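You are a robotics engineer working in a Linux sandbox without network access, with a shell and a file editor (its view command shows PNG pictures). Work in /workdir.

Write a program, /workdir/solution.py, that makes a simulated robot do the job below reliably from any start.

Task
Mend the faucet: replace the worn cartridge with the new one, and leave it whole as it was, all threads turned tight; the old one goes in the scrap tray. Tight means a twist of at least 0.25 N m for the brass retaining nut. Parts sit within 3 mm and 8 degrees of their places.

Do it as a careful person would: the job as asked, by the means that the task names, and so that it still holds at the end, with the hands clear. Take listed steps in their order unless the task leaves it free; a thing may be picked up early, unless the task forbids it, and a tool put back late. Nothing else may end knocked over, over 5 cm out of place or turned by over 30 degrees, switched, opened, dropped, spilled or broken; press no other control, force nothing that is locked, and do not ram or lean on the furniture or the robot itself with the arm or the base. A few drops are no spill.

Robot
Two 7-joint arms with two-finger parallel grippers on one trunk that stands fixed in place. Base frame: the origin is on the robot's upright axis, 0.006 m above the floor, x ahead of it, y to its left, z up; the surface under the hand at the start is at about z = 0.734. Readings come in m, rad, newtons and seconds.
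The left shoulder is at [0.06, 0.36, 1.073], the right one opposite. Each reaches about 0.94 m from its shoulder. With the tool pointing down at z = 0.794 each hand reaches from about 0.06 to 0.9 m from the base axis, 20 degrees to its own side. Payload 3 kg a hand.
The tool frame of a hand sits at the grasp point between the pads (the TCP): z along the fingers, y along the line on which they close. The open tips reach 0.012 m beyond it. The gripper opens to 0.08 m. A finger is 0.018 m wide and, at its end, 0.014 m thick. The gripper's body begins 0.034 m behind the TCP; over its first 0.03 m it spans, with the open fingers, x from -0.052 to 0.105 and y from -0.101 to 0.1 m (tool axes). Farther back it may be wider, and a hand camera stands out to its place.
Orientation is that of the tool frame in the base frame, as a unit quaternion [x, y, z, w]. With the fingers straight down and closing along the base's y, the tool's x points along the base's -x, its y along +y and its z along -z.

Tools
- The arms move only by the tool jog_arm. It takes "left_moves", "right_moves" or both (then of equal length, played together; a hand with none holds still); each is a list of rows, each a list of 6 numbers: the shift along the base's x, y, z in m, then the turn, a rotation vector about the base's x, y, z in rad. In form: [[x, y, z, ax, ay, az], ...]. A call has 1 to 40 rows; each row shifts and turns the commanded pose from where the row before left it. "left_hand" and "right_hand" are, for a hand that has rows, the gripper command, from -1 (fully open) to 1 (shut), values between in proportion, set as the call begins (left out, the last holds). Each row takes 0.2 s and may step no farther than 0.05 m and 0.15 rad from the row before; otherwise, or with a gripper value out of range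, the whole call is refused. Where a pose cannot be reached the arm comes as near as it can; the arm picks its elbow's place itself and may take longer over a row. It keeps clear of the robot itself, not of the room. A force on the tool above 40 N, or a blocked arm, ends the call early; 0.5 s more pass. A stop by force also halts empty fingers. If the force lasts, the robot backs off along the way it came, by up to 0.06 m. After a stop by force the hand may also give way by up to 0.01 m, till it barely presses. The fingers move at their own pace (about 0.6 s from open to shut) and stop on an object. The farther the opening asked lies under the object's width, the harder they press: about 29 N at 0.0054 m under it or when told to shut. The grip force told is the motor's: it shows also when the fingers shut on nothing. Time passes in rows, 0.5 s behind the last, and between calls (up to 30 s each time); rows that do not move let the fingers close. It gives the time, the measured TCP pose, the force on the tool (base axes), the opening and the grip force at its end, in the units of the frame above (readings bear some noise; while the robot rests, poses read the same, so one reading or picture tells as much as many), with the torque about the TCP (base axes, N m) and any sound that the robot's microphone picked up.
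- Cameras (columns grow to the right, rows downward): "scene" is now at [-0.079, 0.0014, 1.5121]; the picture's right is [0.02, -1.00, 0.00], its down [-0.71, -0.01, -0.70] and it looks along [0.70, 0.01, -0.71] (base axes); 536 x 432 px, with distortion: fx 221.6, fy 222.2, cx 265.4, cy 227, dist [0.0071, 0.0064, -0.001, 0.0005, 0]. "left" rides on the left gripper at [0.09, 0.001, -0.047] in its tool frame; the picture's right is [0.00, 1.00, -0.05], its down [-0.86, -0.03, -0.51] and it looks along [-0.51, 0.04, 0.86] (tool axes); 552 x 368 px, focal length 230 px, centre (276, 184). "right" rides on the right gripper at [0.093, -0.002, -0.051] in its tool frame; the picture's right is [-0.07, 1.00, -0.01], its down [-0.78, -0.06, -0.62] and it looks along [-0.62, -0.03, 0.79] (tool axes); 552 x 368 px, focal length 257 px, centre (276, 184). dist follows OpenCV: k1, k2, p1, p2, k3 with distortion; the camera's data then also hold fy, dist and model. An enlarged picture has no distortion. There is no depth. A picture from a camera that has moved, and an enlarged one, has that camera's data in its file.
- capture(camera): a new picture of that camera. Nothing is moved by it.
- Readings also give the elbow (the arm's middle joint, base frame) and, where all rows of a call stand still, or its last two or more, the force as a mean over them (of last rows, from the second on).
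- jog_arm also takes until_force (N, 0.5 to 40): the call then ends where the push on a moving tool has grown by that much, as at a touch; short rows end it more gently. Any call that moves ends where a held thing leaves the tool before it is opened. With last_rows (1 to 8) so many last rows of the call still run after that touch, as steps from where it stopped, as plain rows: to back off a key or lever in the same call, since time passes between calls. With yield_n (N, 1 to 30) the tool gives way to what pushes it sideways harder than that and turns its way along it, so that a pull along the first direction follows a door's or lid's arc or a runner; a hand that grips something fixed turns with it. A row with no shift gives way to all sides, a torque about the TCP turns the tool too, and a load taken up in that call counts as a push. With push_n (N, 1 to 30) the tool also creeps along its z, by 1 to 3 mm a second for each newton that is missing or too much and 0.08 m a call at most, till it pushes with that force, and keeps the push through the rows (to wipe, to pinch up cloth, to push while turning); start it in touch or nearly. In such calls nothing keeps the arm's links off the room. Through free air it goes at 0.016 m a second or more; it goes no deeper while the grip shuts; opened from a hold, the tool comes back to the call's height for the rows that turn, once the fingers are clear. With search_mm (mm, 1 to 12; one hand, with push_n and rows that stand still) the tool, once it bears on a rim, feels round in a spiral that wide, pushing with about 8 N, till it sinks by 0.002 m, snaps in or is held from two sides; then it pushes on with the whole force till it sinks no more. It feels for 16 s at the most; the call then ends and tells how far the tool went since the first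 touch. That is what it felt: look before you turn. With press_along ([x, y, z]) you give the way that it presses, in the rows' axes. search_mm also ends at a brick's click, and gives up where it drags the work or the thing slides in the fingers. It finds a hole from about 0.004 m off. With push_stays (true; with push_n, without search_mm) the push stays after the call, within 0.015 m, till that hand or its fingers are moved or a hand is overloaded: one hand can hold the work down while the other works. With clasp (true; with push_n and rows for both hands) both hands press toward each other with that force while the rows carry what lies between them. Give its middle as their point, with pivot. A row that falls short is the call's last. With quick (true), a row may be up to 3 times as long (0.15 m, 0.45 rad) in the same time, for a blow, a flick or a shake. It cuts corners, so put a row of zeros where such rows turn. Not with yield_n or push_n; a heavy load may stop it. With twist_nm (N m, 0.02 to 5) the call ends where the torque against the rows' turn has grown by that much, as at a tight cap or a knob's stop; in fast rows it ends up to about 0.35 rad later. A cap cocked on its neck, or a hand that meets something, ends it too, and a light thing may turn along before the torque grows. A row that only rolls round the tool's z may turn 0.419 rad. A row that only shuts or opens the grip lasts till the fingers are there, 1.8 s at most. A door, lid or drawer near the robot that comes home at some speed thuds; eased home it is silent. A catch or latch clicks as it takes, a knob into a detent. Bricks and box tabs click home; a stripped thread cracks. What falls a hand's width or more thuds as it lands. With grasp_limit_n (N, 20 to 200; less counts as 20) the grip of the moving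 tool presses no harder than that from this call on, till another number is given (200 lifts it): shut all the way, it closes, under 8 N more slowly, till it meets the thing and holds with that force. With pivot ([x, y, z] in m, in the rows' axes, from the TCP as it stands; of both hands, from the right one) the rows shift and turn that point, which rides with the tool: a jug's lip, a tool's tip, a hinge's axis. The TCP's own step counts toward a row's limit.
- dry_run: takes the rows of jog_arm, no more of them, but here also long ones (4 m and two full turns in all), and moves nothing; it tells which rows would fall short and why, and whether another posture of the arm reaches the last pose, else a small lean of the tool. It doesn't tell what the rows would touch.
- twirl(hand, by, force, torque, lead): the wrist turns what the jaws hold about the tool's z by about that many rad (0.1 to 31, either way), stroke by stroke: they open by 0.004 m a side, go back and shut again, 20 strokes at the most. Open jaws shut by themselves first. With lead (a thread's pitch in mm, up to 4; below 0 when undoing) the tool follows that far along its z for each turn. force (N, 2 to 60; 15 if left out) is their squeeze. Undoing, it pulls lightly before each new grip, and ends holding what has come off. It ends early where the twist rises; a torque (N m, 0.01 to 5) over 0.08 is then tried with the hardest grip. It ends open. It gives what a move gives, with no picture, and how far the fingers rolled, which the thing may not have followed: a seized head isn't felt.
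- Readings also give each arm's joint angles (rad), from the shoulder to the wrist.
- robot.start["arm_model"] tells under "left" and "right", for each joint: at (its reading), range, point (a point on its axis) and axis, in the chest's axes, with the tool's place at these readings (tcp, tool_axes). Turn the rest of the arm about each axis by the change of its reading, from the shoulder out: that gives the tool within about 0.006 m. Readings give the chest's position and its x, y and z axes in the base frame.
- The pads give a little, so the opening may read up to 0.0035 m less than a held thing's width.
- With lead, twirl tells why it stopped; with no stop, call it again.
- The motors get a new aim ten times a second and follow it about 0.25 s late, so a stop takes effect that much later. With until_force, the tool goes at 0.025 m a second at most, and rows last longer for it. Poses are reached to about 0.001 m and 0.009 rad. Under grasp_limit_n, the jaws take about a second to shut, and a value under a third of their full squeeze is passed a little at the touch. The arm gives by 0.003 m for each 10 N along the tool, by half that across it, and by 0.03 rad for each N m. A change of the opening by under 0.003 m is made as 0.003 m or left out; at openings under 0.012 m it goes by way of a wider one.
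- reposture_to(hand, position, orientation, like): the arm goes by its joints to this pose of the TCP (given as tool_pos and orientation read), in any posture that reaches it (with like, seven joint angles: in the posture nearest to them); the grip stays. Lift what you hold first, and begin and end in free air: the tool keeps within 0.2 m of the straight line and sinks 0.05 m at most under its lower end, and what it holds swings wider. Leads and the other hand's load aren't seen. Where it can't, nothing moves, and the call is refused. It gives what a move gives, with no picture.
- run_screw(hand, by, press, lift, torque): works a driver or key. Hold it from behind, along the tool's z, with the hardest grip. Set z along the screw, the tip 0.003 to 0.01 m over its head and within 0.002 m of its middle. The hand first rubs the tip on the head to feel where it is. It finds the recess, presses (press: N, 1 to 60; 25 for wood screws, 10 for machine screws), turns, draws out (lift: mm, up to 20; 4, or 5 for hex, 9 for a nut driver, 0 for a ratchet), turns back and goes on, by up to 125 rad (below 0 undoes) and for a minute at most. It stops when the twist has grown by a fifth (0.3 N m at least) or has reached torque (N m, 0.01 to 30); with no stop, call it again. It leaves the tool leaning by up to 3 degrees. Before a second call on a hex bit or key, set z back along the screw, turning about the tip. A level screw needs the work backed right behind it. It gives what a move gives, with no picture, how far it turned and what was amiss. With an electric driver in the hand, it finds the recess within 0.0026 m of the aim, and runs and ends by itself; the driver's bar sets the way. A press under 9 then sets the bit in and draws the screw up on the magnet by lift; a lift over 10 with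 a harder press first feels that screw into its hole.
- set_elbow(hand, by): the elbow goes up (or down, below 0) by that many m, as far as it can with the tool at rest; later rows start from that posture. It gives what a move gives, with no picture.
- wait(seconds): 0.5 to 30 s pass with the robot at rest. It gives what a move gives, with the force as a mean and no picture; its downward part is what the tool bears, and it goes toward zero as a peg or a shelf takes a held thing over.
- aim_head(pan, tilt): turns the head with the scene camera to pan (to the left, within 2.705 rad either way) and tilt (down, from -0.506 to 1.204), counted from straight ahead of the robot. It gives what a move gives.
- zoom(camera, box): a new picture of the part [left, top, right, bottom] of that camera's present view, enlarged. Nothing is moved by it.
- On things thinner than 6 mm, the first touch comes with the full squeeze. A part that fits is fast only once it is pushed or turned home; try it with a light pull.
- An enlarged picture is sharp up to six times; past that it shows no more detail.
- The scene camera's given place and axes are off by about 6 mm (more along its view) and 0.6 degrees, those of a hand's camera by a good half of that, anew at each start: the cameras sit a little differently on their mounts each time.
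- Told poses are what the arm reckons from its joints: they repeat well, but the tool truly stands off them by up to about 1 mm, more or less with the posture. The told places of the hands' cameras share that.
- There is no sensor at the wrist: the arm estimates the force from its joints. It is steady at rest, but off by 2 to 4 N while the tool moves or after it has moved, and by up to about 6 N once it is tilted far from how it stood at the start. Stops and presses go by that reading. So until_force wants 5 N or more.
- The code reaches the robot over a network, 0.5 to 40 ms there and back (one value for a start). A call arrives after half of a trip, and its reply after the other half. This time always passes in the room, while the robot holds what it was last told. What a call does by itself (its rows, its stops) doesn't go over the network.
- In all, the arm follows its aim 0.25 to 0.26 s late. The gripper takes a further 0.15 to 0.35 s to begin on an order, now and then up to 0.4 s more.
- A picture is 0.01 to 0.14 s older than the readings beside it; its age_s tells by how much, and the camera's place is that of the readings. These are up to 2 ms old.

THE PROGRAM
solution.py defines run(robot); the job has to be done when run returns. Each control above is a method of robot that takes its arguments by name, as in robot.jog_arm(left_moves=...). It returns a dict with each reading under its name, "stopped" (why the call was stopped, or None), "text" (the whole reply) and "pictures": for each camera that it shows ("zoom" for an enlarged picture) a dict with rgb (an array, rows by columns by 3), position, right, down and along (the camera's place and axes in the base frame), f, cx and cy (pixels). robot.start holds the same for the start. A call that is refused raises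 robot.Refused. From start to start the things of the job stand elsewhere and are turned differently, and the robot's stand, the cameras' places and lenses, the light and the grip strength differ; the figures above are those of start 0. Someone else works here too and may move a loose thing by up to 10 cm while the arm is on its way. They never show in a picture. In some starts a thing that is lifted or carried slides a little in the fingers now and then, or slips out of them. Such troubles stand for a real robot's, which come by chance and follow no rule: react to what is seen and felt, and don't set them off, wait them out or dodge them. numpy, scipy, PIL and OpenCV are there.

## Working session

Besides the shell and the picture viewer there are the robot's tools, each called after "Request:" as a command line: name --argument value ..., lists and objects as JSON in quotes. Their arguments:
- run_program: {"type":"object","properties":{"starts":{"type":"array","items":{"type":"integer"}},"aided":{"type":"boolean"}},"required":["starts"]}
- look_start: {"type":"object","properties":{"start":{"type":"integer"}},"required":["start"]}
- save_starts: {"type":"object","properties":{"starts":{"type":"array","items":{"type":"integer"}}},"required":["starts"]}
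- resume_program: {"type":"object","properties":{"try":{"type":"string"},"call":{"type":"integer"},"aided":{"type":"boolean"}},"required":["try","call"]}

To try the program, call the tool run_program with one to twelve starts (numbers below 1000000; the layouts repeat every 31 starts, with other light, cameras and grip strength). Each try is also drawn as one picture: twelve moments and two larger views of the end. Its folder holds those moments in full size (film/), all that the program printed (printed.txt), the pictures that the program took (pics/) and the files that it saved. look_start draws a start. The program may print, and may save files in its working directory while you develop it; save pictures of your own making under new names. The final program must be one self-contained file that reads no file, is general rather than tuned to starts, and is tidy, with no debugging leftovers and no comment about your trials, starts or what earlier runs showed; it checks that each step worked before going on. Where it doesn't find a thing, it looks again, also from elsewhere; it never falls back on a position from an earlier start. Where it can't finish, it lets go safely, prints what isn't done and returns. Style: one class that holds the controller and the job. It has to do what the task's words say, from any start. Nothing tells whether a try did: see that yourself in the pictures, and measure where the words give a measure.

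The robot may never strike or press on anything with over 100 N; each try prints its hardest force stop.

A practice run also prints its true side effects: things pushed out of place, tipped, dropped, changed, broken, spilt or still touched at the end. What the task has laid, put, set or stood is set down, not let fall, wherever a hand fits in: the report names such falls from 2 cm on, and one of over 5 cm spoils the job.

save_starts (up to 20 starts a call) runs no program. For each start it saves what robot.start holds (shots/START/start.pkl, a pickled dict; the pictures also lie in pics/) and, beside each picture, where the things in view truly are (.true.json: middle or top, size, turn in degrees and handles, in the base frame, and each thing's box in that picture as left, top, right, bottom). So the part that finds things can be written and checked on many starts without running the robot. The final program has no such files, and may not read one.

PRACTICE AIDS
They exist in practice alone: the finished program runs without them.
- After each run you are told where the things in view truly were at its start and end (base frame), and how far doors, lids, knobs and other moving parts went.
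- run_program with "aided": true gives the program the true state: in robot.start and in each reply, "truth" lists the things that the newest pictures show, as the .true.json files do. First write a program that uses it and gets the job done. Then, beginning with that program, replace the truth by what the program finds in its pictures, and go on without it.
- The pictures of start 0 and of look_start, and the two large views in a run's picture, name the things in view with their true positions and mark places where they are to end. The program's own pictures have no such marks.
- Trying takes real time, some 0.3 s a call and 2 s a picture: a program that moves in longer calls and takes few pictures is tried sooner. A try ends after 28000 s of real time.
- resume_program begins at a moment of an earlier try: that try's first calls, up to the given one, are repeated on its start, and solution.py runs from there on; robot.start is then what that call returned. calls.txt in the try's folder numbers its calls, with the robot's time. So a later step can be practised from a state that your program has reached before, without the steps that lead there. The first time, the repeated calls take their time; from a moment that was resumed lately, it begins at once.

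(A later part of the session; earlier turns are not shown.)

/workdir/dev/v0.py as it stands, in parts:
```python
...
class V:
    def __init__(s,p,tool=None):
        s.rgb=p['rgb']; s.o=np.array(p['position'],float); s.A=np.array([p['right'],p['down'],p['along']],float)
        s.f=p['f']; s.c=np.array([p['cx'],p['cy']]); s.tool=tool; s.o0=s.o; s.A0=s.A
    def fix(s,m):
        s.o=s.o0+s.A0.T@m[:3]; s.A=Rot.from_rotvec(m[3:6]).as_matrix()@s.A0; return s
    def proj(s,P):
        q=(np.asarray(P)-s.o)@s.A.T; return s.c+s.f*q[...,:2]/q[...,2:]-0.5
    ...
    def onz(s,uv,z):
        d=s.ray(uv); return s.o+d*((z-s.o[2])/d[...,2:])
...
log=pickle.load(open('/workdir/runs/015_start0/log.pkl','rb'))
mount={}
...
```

View /workdir/pics/m.png

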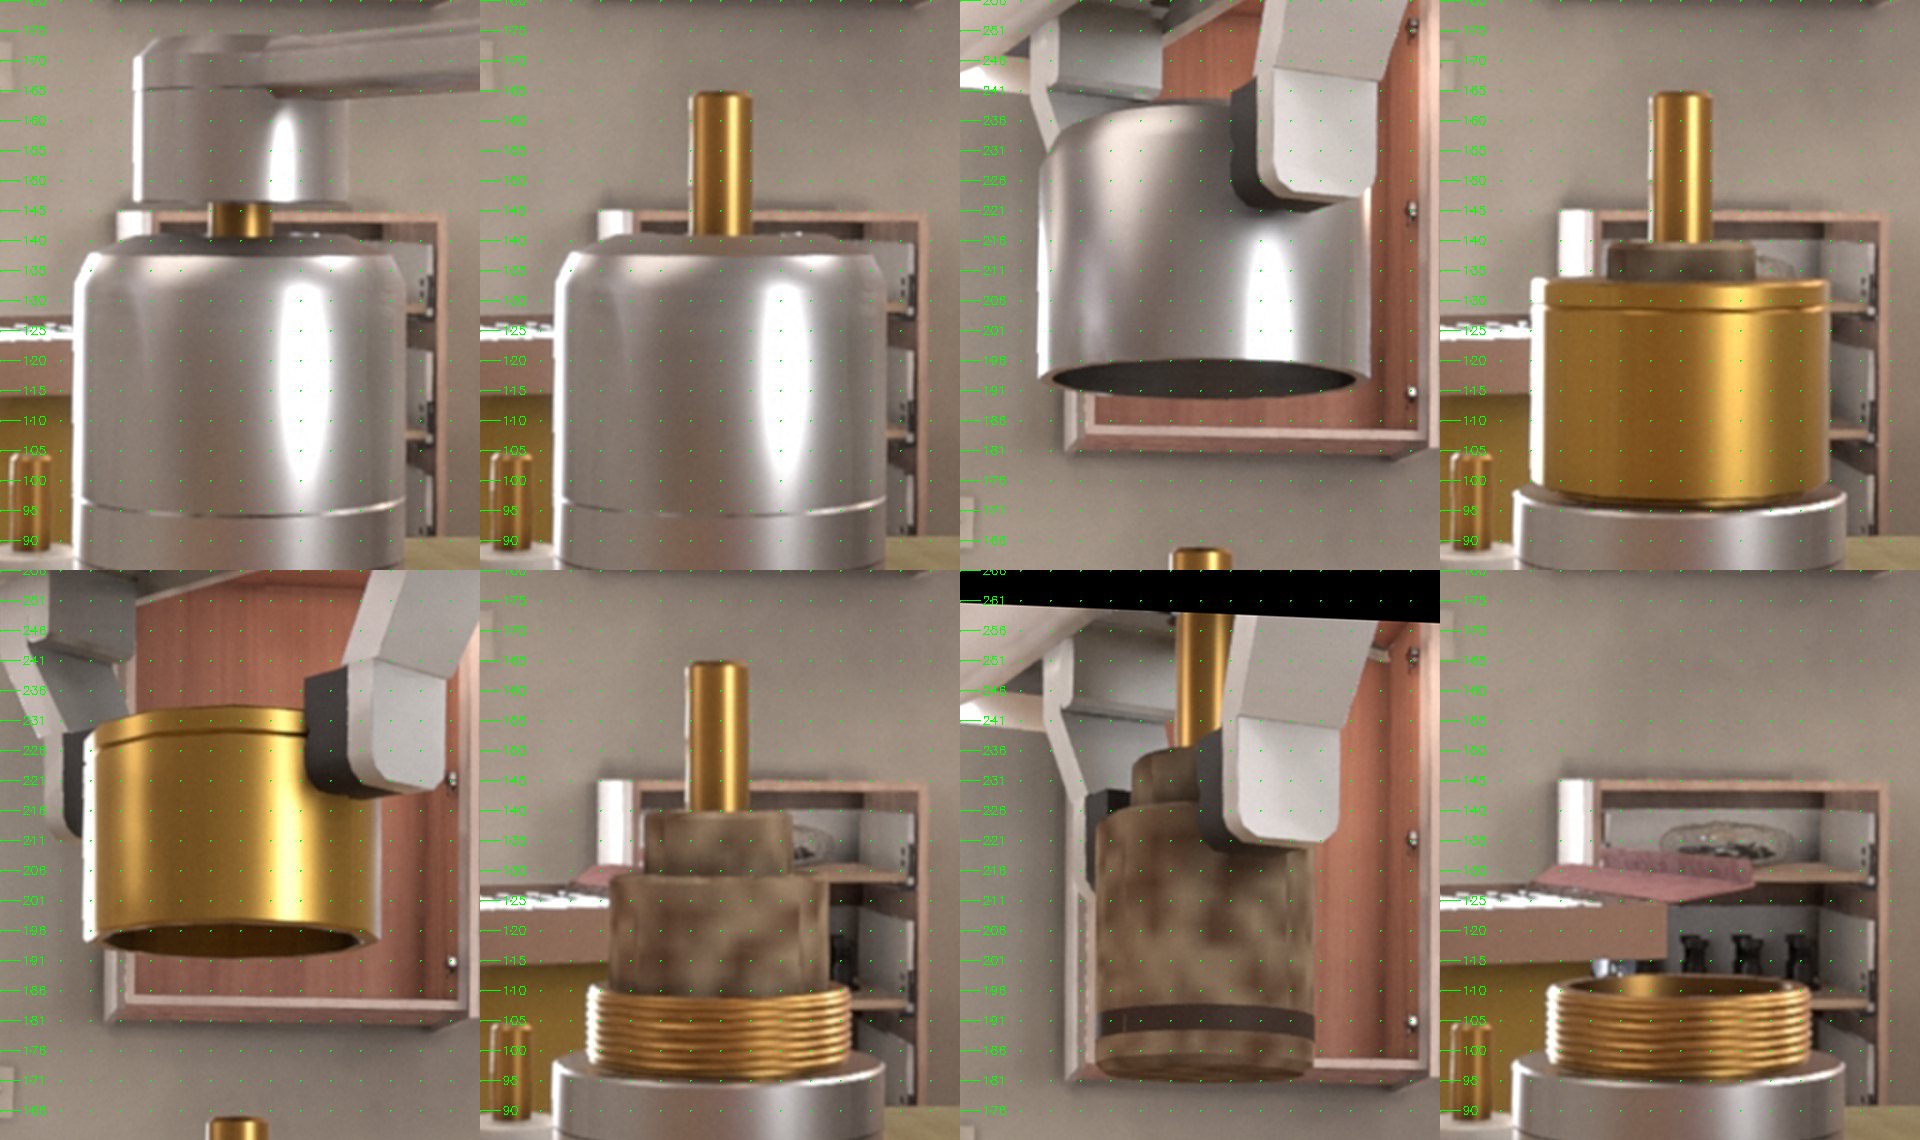

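```bash
cd /workdir
cat > dev/arm.py <<'EOF'
from v0 import *
st=pickle.load(open('/workdir/shots/0/start.pkl','rb')); am=st['arm_model']
def fk(h,q):
    m=am[h]; R=np.eye(3); t=np.array([0,0,1.0731]); pts=[];axs=[]
    for p,a,d in zip(np.array(m['point']),np.array(m['axis']),np.array(q)-m['at']):
        pts.append(R@p+t); axs.append(R@a); Q=Rot.from_rotvec(a*d).as_matrix(); t=t+R@(p-Q@p); R=R@Q
    return np.array(pts),np.array(axs),R@m['tcp']+t
E=[e for e in log if e['tag']=='arm']
out=[]
for e in E[:2]:
    v=V(e['pic']).fix(mount['left']); q=e['last']['right_joint angles']; pts,axs,tcp=fk('right',q); print(q,v.o); print(pts,tcp)
    X,Z=np.meshgrid(0.2+np.arange(900)/1250,1.3-np.arange(560)/1250)
    uv=v.proj(np.dstack([X,X*0-0.36,Z])).astype(np.float32); im=cv2.remap(v.rgb,uv[...,0],uv[...,1],cv2.INTER_CUBIC)
    for p in list(pts)+[tcp]:
        c=(int((p[0]-0.2)*1250),int((1.3-p[2])*1250)); cv2.circle(im,c,3,(255,0,0),-1); cv2.circle(im,c,62,(0,255,0),1)
    out.append(im)
e=E[2]; v=V(e['pic']); im=cv2.resize(v.rgb[60:395],(900,560),interpolation=cv2.INTER_CUBIC)
for h in('left','right'):
    pts,axs,tcp=fk(h,e['last'][h+'_joint angles'])
    for p in list(pts)+[pts[4]+axs[5]*0.1,pts[4]-axs[5]*0.1]:
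        u=v.proj(p); cv2.circle(im,(int(u[0]*900/536),int((u[1]-60)*560/335)),3,(255,0,0),-1)
cv2.imwrite('/workdir/pics/m.png',np.hstack([out[1],im])[...,::-1])
for e in log[::4]:
    l=e['last']; h='right' if e['tag']!='cal' else e['cam']; pts,axs,tcp=fk(h,l[h+'_joint angles'])
    u=pts[4]-pts[0]; u/=np.linalg.norm(u); w=pts[3]-pts[0]; w-=u*(w@u); sd=np.cross([0,0,1],u); sd/=np.linalg.norm(sd)
    print(e['tag'],h,round(np.degrees(np.arcsin(w@sd/np.linalg.norm(w)))),(tcp-l[h+'_tool_pos']).round(4),end='; ')
EOF
cd dev; python3 arm.py | tail -9
```

```text
[-0.302, 0.934, 0.476, 1.171, -0.415, 1.134, 0.18] [0.5449 0.2912 1.0473]
[[ 0.06   -0.36    1.0731]
 [ 0.06   -0.36    1.0731]
 [ 0.3026 -0.4356  1.261 ]
 [ 0.3555 -0.4124  1.2021]
 [ 0.7347 -0.3763  1.1063]
 [ 0.7347 -0.3763  1.1063]
 [ 0.8206 -0.3599  0.9989]] [ 0.8202 -0.3597  0.8989]
cal left 6 [ 0.0004  0.0008 -0.0005]; cal left 6 [-0.0002 -0.0001 -0.0005]; cal left 27 [-0.0002 -0.0006  0.0009]; cal right -1 [ 0.0007 -0.0002  0.0003]; cal right -9 [0.0001 0.0006 0.0011]; side_whole right -10 [ 0.0002 -0.0001  0.0006]; lever right -1 [0.0006 0.0001 0.0003]; on_dome right -23 [-0.0002  0.0002 -0.0001]; held_dome right -23 [-0.0004 -0.0004 -0.0005]; dome right -23 [-0.0006  0.0002  0.    ]; side_nut right -38 [-0.0001  0.      0.0003]; held_nut right -48 [-0.0003  0.0001 -0.0006]; nut right -19 [0.0004 0.0004 0.0006]; on_old right -35 [-0.0007  0.0006 -0.0001]; side_old2 right -25 [ 0.0001 -0.0005 -0.0001]; old right -29 [-0.0006  0.0008  0.0007]; arm right -22 [-0.0004 -0.0006 -0.0008]; 
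```

View /workdir/pics/m.png

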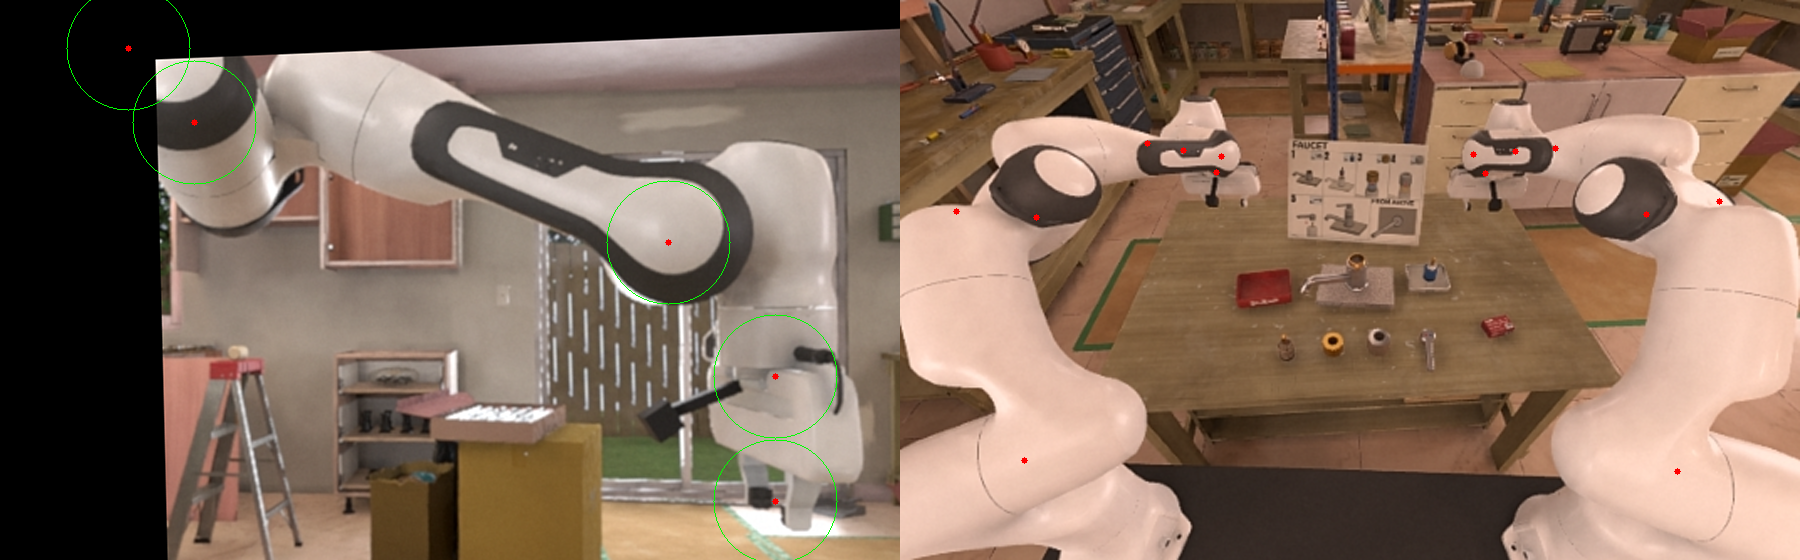

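```bash
cd /workdir/dev
cat > data.py <<'EOF'
import json,glob,numpy as np
from PIL import Image
def pic(f):
    p=json.load(open(f[:-4]+'.json')); p={k:(np.array(v) if isinstance(v,list) else v) for k,v in p.items()}; p['rgb']=np.array(Image.open(f).convert('RGB')); return p
def survey(s):
    d=glob.glob(f'/workdir/runs/01[34]_start{s}')[0]
    t=json.load(open(d+'/truth.json'))['truth']
    return t,[pic(f) for f in sorted(glob.glob(d+'/pics/*.png'))[3:]]
EOF
python3 - <<'EOF'
from v0 import *; from data import *
t,ps=survey(10); v=V(ps[1]); L=t['faucet leaflet']; R=Rot.from_euler('z',L['yaw'],degrees=True).inv(); c=np.r_[L['centre'][:2],0.74]
for u,w,z in[(101,936,1.005),(357,944,1.005),(122,1049,0.742),(335,1056,0.742),(162,1043,0.744),(296,1049,0.744),(141,977,0.80)]:
    print(R.apply(v.onz([u/.9,(w-780)/.9],z)-c))
v=V(ps[5])
for u,w,z in[(1749,896,0.742),(1768,812,1.005),(1757,797,0.742)]: print(R.apply(v.onz([(u-1488)/.9,(w-780)/.9],z)-c))
t,ps=survey(0); v=V(pic('/workdir/runs/002_start0/pics/007_zoom.png')); R=Rot.from_euler('z',-92,degrees=True).inv()
c=v.onz([1380-1072,503-434],0.9086); print('top',c); c[2]=0.734
for u,w,z in[(1211,617,.755),(1547,632,.755),(1552,806,.755),(1186,790,.755),(1240,565,.910),(1128,745,.82)]: print(R.apply(v.onz([u-1072,w-434],z)-c))
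for s in range(16):
    t,_=survey(s); print(s,t['scrap tray']['size'],t['red bumper box']['centre'],t['red bumper box']['foot_top_z'], np.round(np.hypot(*(np.array(t['faucet leaflet']['centre'])-t['dome cover']['centre'])[:2]),3))
from PIL import Image
ims=[e['pic']['rgb'] for e in log if e['tag'] in('held_lever','held_dome','held_nut','held_old')][1::2]+[e['pic']['rgb'] for e in log if e['tag'] in('lever','dome','nut','new')][1::3]+[e['pic']['rgb'] for e in log if e['tag'] in('lever','on_dome','on_nut','on_old')][0::3]
Image.fromarray(np.vstack([np.hstack(ims[i:i+4]) for i in(0,4,8)])).resize((1656,828),Image.LANCZOS).save('/workdir/pics/m.png')
EOF
```

```text
[0.2034 0.0622 0.265 ]
[-0.2103  0.0666  0.265 ]
[0.2085 0.1061 0.002 ]
[-0.2097  0.1076  0.002 ]
[0.1313 0.0907 0.004 ]
[-0.1344  0.0955  0.004 ]
[ 0.1878 -0.0335  0.06  ]
[-0.209  -0.1044  0.002 ]
[-0.2063  0.0553  0.265 ]
[-0.2103  0.0895  0.002 ]
top [ 0.6505 -0.0176  0.9086]
[-0.1047  0.0684  0.021 ]
[0.106  0.0655 0.021 ]
[ 0.1033 -0.0773  0.021 ]
[-0.1053 -0.0759  0.021 ]
[-0.0708 -0.0553  0.176 ]
[-0.1301 -0.1018  0.086 ]Traceback (most recent call last):
  File "<stdin>", line 11, in <module>
KeyError: 'faucet leaflet'
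```

View /workdir/pics/m.png

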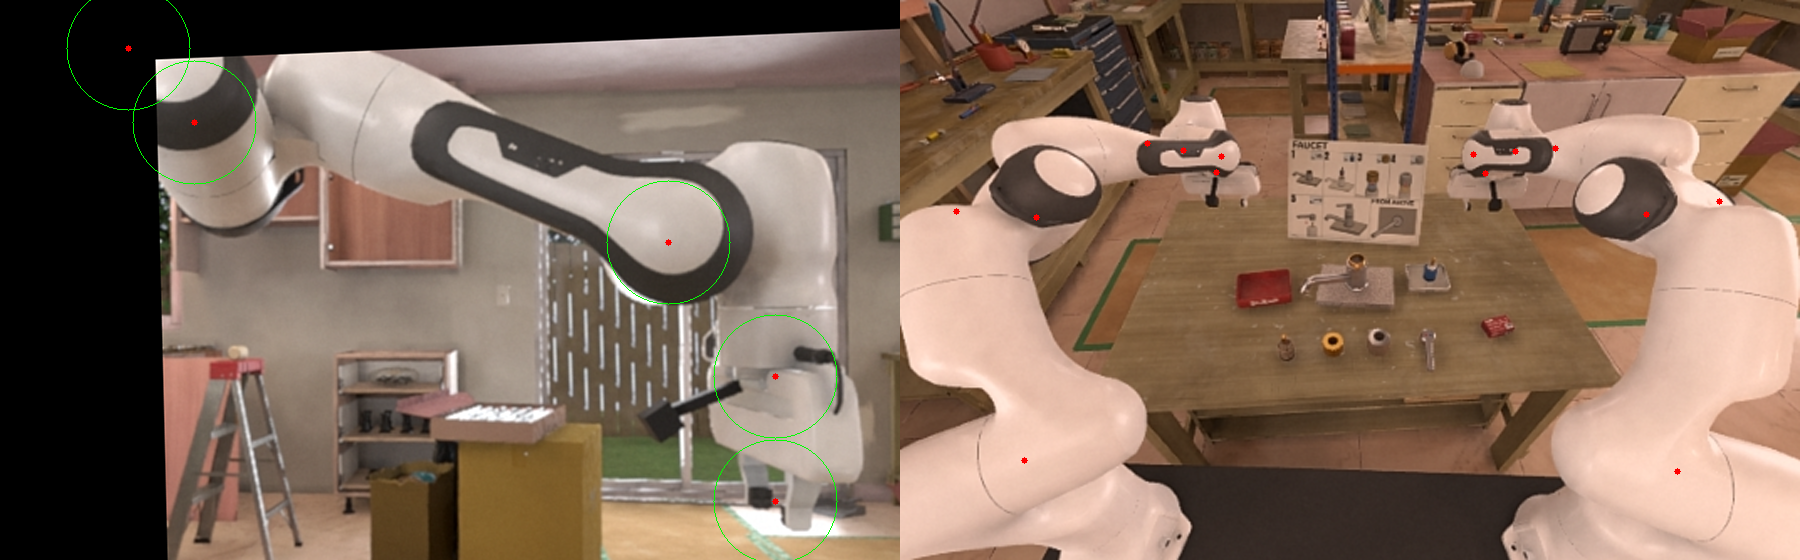

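```bash
cd /workdir/dev
python3 - <<'EOF'
from v0 import *; from data import *
for s in range(16):
    t,_=survey(s); print(s,[k for k in ('scrap tray','red bumper box','faucet leaflet','white parts tray') if k not in t],t.get('scrap tray',{}).get('size'),t.get('red bumper box',{}).get('centre'))
from PIL import Image
ims=[e['pic']['rgb'] for e in log if e['tag'] in('held_lever','held_dome','held_nut','held_old')][1::2]+[e['pic']['rgb'] for e in log if e['tag'] in('lever','dome','nut','new')][1::3]+[e['pic']['rgb'] for e in log if e['tag'] in('lever','on_dome','on_nut','on_old')][0::3]
Image.fromarray(np.vstack([np.hstack(ims[i:i+4]) for i in(0,4,8)])).resize((1656,828),Image.LANCZOS).save('/workdir/pics/m.png')
EOF
```

```text
0 ['faucet leaflet', 'white parts tray'] [0.146, 0.103, 0.035] [0.512, -0.374, 0.746]
1 ['scrap tray', 'red bumper box'] None None
2 ['scrap tray', 'faucet leaflet'] None [0.395, -0.339, 0.761]
3 ['faucet leaflet'] [0.15, 0.111, 0.035] [0.429, -0.361, 0.751]
4 ['faucet leaflet'] [0.149, 0.113, 0.036] [0.409, -0.329, 0.759]
5 ['scrap tray', 'red bumper box'] None None
6 ['faucet leaflet'] [0.138, 0.119, 0.036] [0.41, -0.345, 0.755]
7 ['scrap tray', 'red bumper box'] None None
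8 [] [0.148, 0.113, 0.033] [0.403, -0.419, 0.744]
9 ['faucet leaflet'] [0.132, 0.117, 0.038] [0.433, -0.368, 0.753]
10 ['scrap tray', 'red bumper box'] None None
11 ['red bumper box', 'white parts tray'] [0.139, 0.114, 0.035] None
12 ['red bumper box', 'white parts tray'] [0.137, 0.114, 0.036] None
13 ['scrap tray', 'red bumper box'] None None
14 ['faucet leaflet'] [0.137, 0.118, 0.034] [0.541, -0.424, 0.754]
15 ['red bumper box', 'white parts tray'] [0.149, 0.114, 0.036] None
```

View /workdir/pics/m.png

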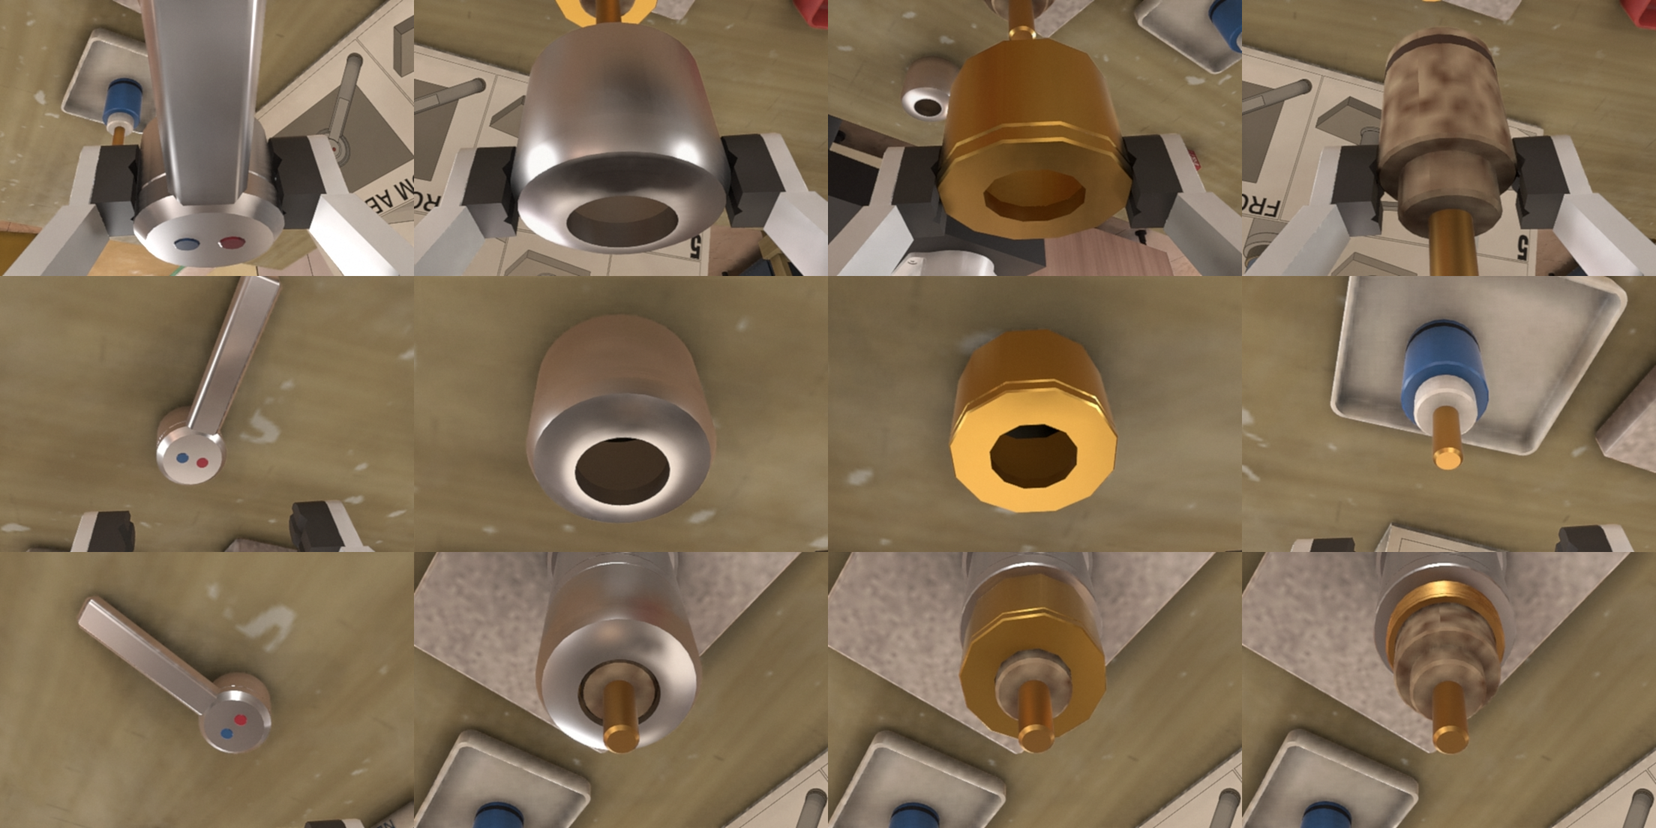

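```bash
mkdir -p /workdir/src; cd /workdir/src
cat > 00_head.py <<'EOF'
"""Replace the worn cartridge of a mixer faucet and put the faucet together again."""

import itertools
from types import SimpleNamespace

import cv2
import numpy as np
from scipy.optimize import least_squares
from scipy.spatial.transform import Rotation

MM = 1e-3
DEG = np.pi / 180
UP = np.array([0.0, 0.0, 1.0])
HANDS = ("left", "right")

# Shapes of the parts in mm; the common scale of all of them is measured.  A part's frame has its
# origin in the middle of its foot and z along its axis; the lever's handle points along x.
#   solid: (z, radius) of what hides other edges     rims: (radius, z) of circular edges
#   walls: (radius, from z, to z) of cylinders       lines: straight edges, mirrored in y
SHAPES = {
    "cartridge": dict(
        solid=[(0, 18.2), (41.4, 18.2), (41.5, 12.4), (51.8, 12.4), (51.9, 5.2), (77, 5.2)],
        rims=[(18.2, 1.2), (18.3, 5.2), (18.3, 9.4), (18.0, 41.3), (12.4, 41.6), (12.2, 51.8), (5.2, 52.0),
              (5.2, 76.2)],
        walls=[(18.2, 2, 41), (12.4, 42, 51), (5.2, 53, 76)]),
    "nut": dict(
        corners=12,
        solid=[(0, 24.2), (34, 24.2)],
        rims=[(25.0, 0.0), (25.0, 33.6), (13.3, 34.0)],
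        walls=[(25.0, 1, 33)]),
    "dome": dict(
        solid=[(0, 28.0), (34.7, 28.0), (39.7, 24.5), (41.6, 15.0)],
        rims=[(28.0, 0.0), (28.0, 34.7), (24.5, 39.7), (13.5, 41.6)],
        walls=[(28.0, 1, 34)]),
    "lever": dict(
        solid=[(0, 17.7), (24, 17.7), (27, 14.2)],
        bar=[(10, -7.5, 18.5), (95, 7.5, 25.5)],
        rims=[(17.7, 0.0), (17.7, 24.0), (14.2, 27.0)],
        walls=[(17.7, 1, 23)],
        dots=(5.2, 3.0, 27.3),
        lines=[[(20, 8.3, 24.5), (94, 8.3, 27.0)], [(20, 6.8, 26.0), (94, 6.8, 28.5)],
               [(96, 0.5, 27.0), (96, 6.5, 27.0)]]),
    "body": dict(
        solid=[(21, 28.0), (98.7, 28.0), (98.8, 22.0), (112, 22.0)],
        rims=[(28.0, 98.4), (21.8, 112.0), (19.0, 112.2)],
        walls=[(28.0, 70, 98), (22.2, 100, 111)]),
}
EOF
cat > 20_vision.py <<'EOF'

    # ------------------------------------------------------------------ geometry

    @staticmethod
    def frame(position=(0, 0, 0), yaw=0.0, pitch=0.0, roll=0.0):
        """4x4 pose: turned about z, then about its own y, then about its own x."""
        pose = np.eye(4)
        pose[:3, :3] = Rotation.from_euler("ZYX", [yaw, pitch, roll]).as_matrix()
        pose[:3, 3] = position
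        return pose

    @staticmethod
    def shifted(pose, by):
        pose = pose.copy()
        pose[..., :3, 3] += by
        return pose

    @staticmethod
    def placed(pose, points):
        return np.asarray(points, float) @ pose[:3, :3].T + pose[:3, 3]

    @staticmethod
    def unit(vectors):
        return vectors / np.maximum(np.linalg.norm(vectors, axis=-1, keepdims=True), 1e-12)

    @staticmethod
    def wrapped(angle, period=2 * np.pi):
        return (angle + period / 2) % period - period / 2

    @staticmethod
    def heading(vector):
        return np.arctan2(vector[..., 1], vector[..., 0])

    @staticmethod
    def tilt(pose):
        return np.arccos(np.clip(pose[2, 2], -1, 1))

    # ------------------------------------------------------------------ pictures

    @staticmethod
    def view_of(picture, mount):
        """A picture with its camera, corrected by the mount's error (shift and turn in the camera's axes)."""
        axes = np.array([picture["right"], picture["down"], picture["along"]], float)
        return SimpleNamespace(
            picture=picture, rgb=np.asarray(picture["rgb"]), f=picture["f"], fields={},
            eye=np.array(picture["position"]) + mount[:3] @ axes,
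            axes=Rotation.from_rotvec(mount[3:]).as_matrix() @ axes,
            centre=np.array([picture["cx"], picture["cy"]]) - 0.5)

    @staticmethod
    def project(view, points):
        local = (np.asarray(points) - view.eye) @ view.axes.T
        return view.centre + view.f * local[..., :2] / np.maximum(local[..., 2:], 1e-3)

    @staticmethod
    def on_level(view, pixels, z):
        """Where the rays through the pixels meet the level plane at height z."""
        flat = (np.asarray(pixels, float) - view.centre) / view.f
        rays = np.concatenate([flat, np.ones_like(flat[..., :1])], -1) @ view.axes
        return view.eye + rays * (z - view.eye[2]) / np.minimum(rays[..., 2:], -1e-3)

    @staticmethod
    def pixels_per_metre(view, point):
        return view.f / max((point - view.eye) @ view.axes[2], 0.02)

    @staticmethod
    def in_picture(view, pixels, border=2):
        height, width = view.rgb.shape[:2]
        return np.all((pixels > border) & (pixels < np.array([width, height]) - 1 - border), -1)

    @staticmethod
    def sample(image, pixels):
        pixels = pixels.astype(np.float32)
        return cv2.remap(image, pixels[..., 0], pixels[..., 1], cv2.INTER_LINEAR)

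    @staticmethod
    def colours(view):
        """Logarithmic brightness, redness and blueness."""
        if "colours" not in view.fields:
            red, green, blue = np.log(cv2.GaussianBlur(view.rgb.astype(np.float32), (0, 0), 0.9) + 25).transpose(2, 0, 1)
            view.fields["colours"] = np.dstack([(red + green + blue) / 3, red - green, blue - (red + green) / 2])
        return view.fields["colours"]

    def edge_field(self, view):
        """Cosine and sine of twice the edges' direction, with length near 1 on the crest of a clear edge."""
        if "edges" not in view.fields:
            image = self.colours(view) * np.float32([1.0, 1.5, 1.5])
            dx, dy = cv2.Sobel(image, -1, 1, 0, scale=0.125), cv2.Sobel(image, -1, 0, 1, scale=0.125)
            xx, yy, xy = (dx * dx).sum(2), (dy * dy).sum(2), (dx * dy).sum(2)
            crest = cv2.dilate(xx + yy, np.ones((5, 5), np.uint8)) + max(4 * np.median(xx + yy), 0.012 ** 2)
            view.fields["edges"] = np.dstack([xx - yy, 2 * xy]) / crest[..., None].astype(np.float32)
        return view.fields["edges"]

    def edges_near(self, view, radius):
        """For each of 12 directions, the strongest such edge within the radius of each pixel."""
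        if radius not in view.fields:
            field = self.edge_field(view)
            length = np.linalg.norm(field, axis=2)
            disc = cv2.getStructuringElement(cv2.MORPH_ELLIPSE, (2 * radius + 1, 2 * radius + 1))
            layers = []
            for angle in np.arange(12) * np.pi / 6:
                along = np.maximum(2 * field @ np.float32([np.cos(angle), np.sin(angle)]) - length, 0)
                layers.append(np.pad(cv2.GaussianBlur(cv2.dilate(along, disc), (0, 0), 0.4 * radius)[1:-1, 1:-1], 1))
            view.fields[radius] = np.array(layers)
        return view.fields[radius]

    # ------------------------------------------------------------------ fitting shapes to edges

    def along_lines(self, lines, spacing):
        """Points and directions along straight edges."""
        points, tangents = [], []
        for start, end in np.asarray(lines, float):
            count = max(2, round(np.linalg.norm(end - start) / spacing))
            points.append(start + (end - start) * (np.arange(count)[:, None] + 0.5) / count)
            tangents.append(np.tile(self.unit(end - start), (count, 1)))
        return np.vstack(points), np.vstack(tangents)

    def outline(self, stack, eye):
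        """Points and directions on the edges seen from the eye, for a stack of (shape, height in mm)."""
        eye = eye / (self.scale * MM)
        pieces = []

        def ring(radius, z, angles):
            return np.stack([radius * np.cos(angles), radius * np.sin(angles), np.full(len(angles), z)], 1)

        for name, lift in stack:
            shape = SHAPES[name]
            corners = np.linspace(0, 2 * np.pi, shape.get("corners", 0) + 1)
            lines = [np.array(line) * [1, side, 1] for line in shape.get("lines", []) for side in (1, -1)]
            circles = []
            for radius, z in shape["rims"]:
                if "corners" in shape:
                    lines += itertools.pairwise(ring(radius, z, corners))
                else:
                    circles.append((0, radius, z))
            if "dots" in shape:
                circles += [(side * shape["dots"][0], *shape["dots"][1:]) for side in (1, -1)]
            for y, radius, z in circles:
                angles = np.linspace(0, 2 * np.pi, round(12 + 1.5 * radius), endpoint=False)
                pieces.append((ring(radius, z + lift, angles) + [0, y, 0], ring(1, 0, angles + np.pi / 2)))
            for radius, low, high in shape["walls"]:
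                angles = self.heading(eye) + np.array([1, -1]) * np.arccos(min(radius / np.hypot(*eye[:2]), 1))
                if "corners" in shape:
                    angles = np.round(angles / corners[1]) * corners[1]
                lines += zip(ring(radius, low, angles), ring(radius, high, angles))
            points, tangents = self.along_lines(lines, 3.0)
            pieces.append((points + lift * UP, tangents))
        points, tangents = (np.vstack(part) for part in zip(*pieces))
        rays = points[:, None] + self.unit(eye - points)[:, None] * np.geomspace(1.5, 80, 16)[:, None]
        hidden = np.zeros(rays.shape[:2], bool)
        for name, lift in stack:
            heights, radii = np.transpose(SHAPES[name]["solid"])
            z = rays[..., 2] - lift
            width = np.minimum(np.interp(z - 0.4, heights, radii, 0, 0), np.interp(z + 0.4, heights, radii, 0, 0))
            hidden |= np.hypot(rays[..., 0], rays[..., 1]) < width - 0.25
            if "bar" in SHAPES[name]:
                low, high = np.array(SHAPES[name]["bar"]) + lift * UP
                hidden |= np.all((rays > low) & (rays < high), -1)
        seen = ~hidden.any(1)
        return points[seen] * self.scale * MM, tangents[seen]

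    def model_of(self, *stack):
        """A model is a function from the eye, in the thing's frame, to the edges that it sees."""
        return lambda eye: self.outline(stack, eye)

    def drawn(self, view, model, pose):
        """The model's edge points in its own frame, their pixels, and the edges' normals in the picture."""
        points, tangents = model(self.placed(np.linalg.inv(pose), view.eye))
        pixels = self.project(view, self.placed(pose, points))
        along = self.unit(self.project(view, self.placed(pose, points + 1e-4 * tangents)) - pixels)
        return points, pixels, along[:, ::-1] * [1, -1]

    def edge_strength(self, view, pixels, normals, steps):
        """Strength of edges of the expected direction, at steps along each normal."""
        field = self.sample(self.edge_field(view), pixels[:, None] + normals[:, None] * steps[:, None])
        double = 2 * self.heading(normals)[:, None]
        along = field[..., 0] * np.cos(double) + field[..., 1] * np.sin(double)
        return np.maximum(3 * along - 2 * np.linalg.norm(field, axis=2), 0)

    def match(self, views, model, pose):
        """How well the model's edges lie on edges of the pictures, from 0 to 1."""
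        scores = []
        for view in views:
            _, pixels, normals = self.drawn(view, model, pose)
            strength = self.edge_strength(view, pixels, normals, np.array([-0.7, 0.0, 0.7])).max(1)
            scores.append(strength.sum() / max(self.in_picture(view, pixels).sum(), 0.6 * len(pixels)))
        return float(np.mean(scores))

    def sweep(self, view, model, pose, shifts, radius):
        """Rough match of the model for each of the shifts; edges count within the radius in pixels."""
        points, pixels, normals = self.drawn(view, model, pose)
        some = slice(None, None, max(1, len(points) // 110))
        layers = self.edges_near(view, int(np.clip(round(radius), 1, 12)))
        layer = np.round(self.heading(normals[some]) * 12 / np.pi).astype(int) % 12
        pixels = self.project(view, self.placed(pose, points[some]) + shifts[:, None])
        column = np.clip(np.round(pixels[..., 0]), 0, layers.shape[2] - 1).astype(int)
        row = np.clip(np.round(pixels[..., 1]), 0, layers.shape[1] - 1).astype(int)
        return layers[layer, row, column].sum(1) / np.maximum(self.in_picture(view, pixels).sum(1), 0.6 * len(layer))

    def refine(self, views, model, pose, slack, reach, axes=np.eye(3)):
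        """Pull the model onto the edges that lie within reach (m) of it.

        slack tells how far it may shift along, and turn about, each of the axes (0: not at all).
        Returns the pose and its match.
        """
        slack = np.asarray(slack, float)
        free = slack > 0
        gone = np.zeros(6)
        for share in (1, 1, 0.6, 0.6, 0.35, 0.2, 0.1, 0.1):
            rows, errors = [np.diag(1 / slack[free])], [-gone[free] / slack[free]]
            for view in views:
                points, pixels, normals = self.drawn(view, model, pose)
                density = self.pixels_per_metre(view, pose[:3, 3])
                span = max(2.0, share * reach * density)
                steps = np.linspace(-1.5 * span, 1.5 * span, 2 * int(2 * span) + 9)
                strength = self.edge_strength(view, pixels, normals, steps)
                best = steps[np.argmax(strength * np.exp(-0.5 * (steps / span) ** 2), 1)]
                around = (strength * np.exp(-0.25 * (steps - best[:, None]) ** 2)) ** 2
                offset = (around * steps).sum(1) / (around.sum(1) + 1e-9)
                weight = np.sqrt(around.max(1) ** 0.5 / (1 + (2 * offset / span) ** 2)) / span
                arms = points @ pose[:3, :3].T
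                motions = [np.broadcast_to(axis, arms.shape) for axis in axes.T]
                motions += [np.cross(axis, arms) for axis in axes.T]
                moved = self.project(view, arms + pose[:3, 3] + 1e-5 * np.array(motions)[free])
                rows.append((((moved - pixels) * normals).sum(2) * weight).T / 1e-5)
                errors.append(offset * weight)
            change = np.zeros(6)
            change[free] = np.linalg.lstsq(np.vstack(rows), np.concatenate(errors), rcond=None)[0]
            gone += change
            pose = self.shifted(pose, axes @ change[:3])
            pose[:3, :3] = Rotation.from_rotvec(axes @ change[3:]).as_matrix() @ pose[:3, :3]
        return pose, self.match(views, model, pose)

    def fit(self, views, model, guesses, spread, step, slack, axes=np.eye(3), tries=4):
        """The best pose of the model within the spread (along the axes) of any guess, and its match."""
        ticks = [np.arange(-round(size / step), round(size / step) + 1) * step for size in spread]
        shifts = np.array(list(itertools.product(*ticks))) @ axes.T
        middle = np.mean([guess[:3, 3] for guess in guesses], 0)
        rough = []
        for guess in guesses:
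            scores = sum(self.sweep(view, model, guess, shifts, 0.7 * step * self.pixels_per_metre(view, middle))
                         for view in views)
            for _ in range(min(2, len(shifts))):
                best = scores.argmax()
                rough.append((scores[best], self.shifted(guess, shifts[best])))
                scores = np.where(np.linalg.norm(shifts - shifts[best], axis=1) < 1.5 * step, 0, scores)
        rough.sort(key=lambda entry: -entry[0])
        return max((self.refine(views, model, pose, slack, step, axes) for _, pose in rough[:tries]),
                   key=lambda entry: entry[1])
EOF
cat > 10_class.py <<'EOF'


class FaucetRepair:
    pass
EOF
cd ../dev; cat > load.py <<'EOF'
import glob,sys,types,numpy as np,cv2
src=''.join(open(f).read() for f in sorted(glob.glob('/workdir/src/[0-9]*.py')))
open('/workdir/dev/sol.py','w').write(src)
import sol
from sol import *
np.set_printoptions(precision=4,suppress=True,linewidth=200)
def bare(scale=1.0):
    c=object.__new__(FaucetRepair); c.scale=scale; return c
def draw(c,v,model,pose,z=1,col=(0,255,0),im=None):
    if im is None: im=cv2.resize(v.rgb,None,fx=z,fy=z,interpolation=cv2.INTER_CUBIC).copy()
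    for u in c.drawn(v,model,pose)[1]:
        if np.abs(u).max()<5000: cv2.circle(im,(int(round((u[0]+.5)*z-.5)),int(round((u[1]+.5)*z-.5))),1,col,-1)
    return im
def save(ims,cols,f='/workdir/pics/m.png',k=1):
    h=max(i.shape[0] for i in ims);w=max(i.shape[1] for i in ims); rows=-(-len(ims)//cols)
    W=np.zeros((rows*h,cols*w,3),np.uint8)
    for n,i in enumerate(ims): W[n//cols*h:n//cols*h+i.shape[0],n%cols*w:n%cols*w+i.shape[1]]=i
    cv2.imwrite(f,cv2.resize(W,None,fx=k,fy=k,interpolation=cv2.INTER_AREA)[...,::-1])
EOF
cat > t1.py <<'EOF'
from load import *
from v0 import log,mount
import time
c=bare(); F=c.frame
T=0.7335
ST={'on_dome':[('body',0),('cartridge',88.5),('dome',98.8)],'on_nut':[('body',0),('cartridge',88.5),('nut',101)],'on_old':[('body',0),('cartridge',88.5)],
    'dome':[('dome',0)],'nut':[('nut',0)],'old':[('cartridge',0)],'new':[('cartridge',0)],'lever':[('lever',0)],'cal':[('lever',0)]}
G={'dome':[0.45,-0.07,T],'nut':[0.441,0.04,T],'old':[0.42,0.15,T],'new':[0.692,-0.226,T+0.004],'lever':[0.473,-0.19,T+0.004],'cal':[0.6474,-0.0141,T+0.1476]}
sets=[]
for tag,st in ST.items():
    vs=[c.view_of(e['pic'],mount['right']) for e in log if e['tag']==tag and e['cam']=='right']
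    p=G.get(tag,[0.6474,-0.0141,T]); m=c.model_of(*st)
    g=[F(p,a*DEG) for a in range(0,30,6)] if 'nut' in tag else [F(p)]; sl=[.01,.01,.01,0,0,.3 if 'nut' in tag else 0]
    if tag=='lever': g=[F(p,179*DEG,13*DEG)]; sl=[.01,.01,.01,0,0,.1]
    if tag=='cal': g=[F(p,122.6*DEG)]; sl=[.01,.01,.01,0,0,.1]
    t0=time.time(); P,s=c.fit(vs,m,g,(0.006,0.006,0),0.001,sl)
    sets.append([tag,st,vs,P,sl,np.eye(3)])
    if __name__=='__main__': print(tag,P[:3,3],round(c.heading(P[:3,0])/DEG,1),round(s,2),'single',[((c.refine([v],m,P,[.01,.01,0,0,0,0],0.001)[0]-P)[:2,3]*1e3).round(2) for v in vs[:3]],round(time.time()-t0,1))
for tag,sh,d in[('held_lever','lever',0.015),('held_dome','dome',0.036),('held_nut','nut',0.033),('held_old','cartridge',0.046)]:
    E=[e for e in log if e['tag']==tag]; vs=[c.view_of(e['pic'],mount['right']) for e in E]; l=E[0]['last']
    tool=np.eye(4); tool[:3,:3]=Rotation.from_quat(l['right_orientation']).as_matrix(); tool[:3,3]=l['right_tool_pos']
    g=tool@F((0,0,d),0,0,np.pi)@F(yaw=15*DEG if sh=='nut' else 0); m=c.model_of((sh,0)); sl=[.005,.002,.005,0,.1,.1 if sh in('nut','lever') else 0]
    P,s=c.fit(vs,m,[g],(0.004,0,0.004),0.001,sl,tool[:3,:3])
    sets.append([tag,[(sh,0)],vs,P,sl,tool[:3,:3]])
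    if __name__=='__main__': Q=np.linalg.inv(tool)@P; print(tag,Q[:3,3]*1e3,Q[:3,2]/DEG,round(s,2))
if __name__=='__main__':
    save([draw(c,vs[{'held_lever':0}.get(tag,1)],c.model_of(*st),P) for tag,st,vs,P,_,_ in sets if tag!='old'],4,k=0.85)
EOF
python3 t1.py
```

```text
on_dome [ 0.6477 -0.0142  0.7335] 0.0 0.41 single [array([ 0.35, -0.57]), array([0.35, 0.04]), array([-0.07,  0.14])] 0.3
on_nut [ 0.6475 -0.0142  0.7326] -3.1 0.6 single [array([0.05, 0.02]), array([0.11, 0.04]), array([-0.14, -0.1 ])] 0.5
on_old [ 0.6478 -0.0142  0.7336] 0.0 0.47 single [array([ 0.02, -0.13]), array([ 0.02, -0.03]), array([0.02, 0.12])] 0.2
dome [ 0.4502 -0.0697  0.7341] 0.0 0.49 single [array([ 0.16, -0.15]), array([-0.19, -0.02]), array([0.07, 0.26])] 0.2
nut [0.4408 0.0402 0.7329] 7.7 0.77 single [array([ 0.02, -0.08]), array([ 0.01, -0.12]), array([-0.04,  0.29])] 0.3
old [0.4198 0.1497 0.7333] 0.0 0.48 single [array([-0.43,  0.31]), array([-0.02, -0.07]), array([0.1 , 0.06])] 0.2
new [ 0.6921 -0.2264  0.7368] 0.0 0.67 single [array([-0.04,  0.08]), array([-0.21, -0.12]), array([ 0.09, -0.04])] 0.2
lever [ 0.4735 -0.1911  0.7371] 179.0 0.57 single [array([-0.16,  0.  ]), array([ 0.05, -0.06]), array([0.1 , 0.11])] 0.2
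cal [ 0.6474 -0.0142  0.8806] 122.3 0.47 single [array([0.24, 0.22]), array([-0.27,  0.33]), array([ 0.13, -0.07])] 0.7
held_lever [ 0.4633  0.0858 16.3217] [  0.4921   0.0001 -57.2937] 0.44
held_dome [ 0.1146 -0.1628 35.8781] [  0.0475  -0.     -57.2958] 0.42
held_nut [-0.9771 -0.3364 34.5008] [  0.6561   0.0065 -57.292 ] 0.69
held_old [ 2.5812  0.2838 46.2441] [ -2.1311  -0.     -57.2561] 0.54
```

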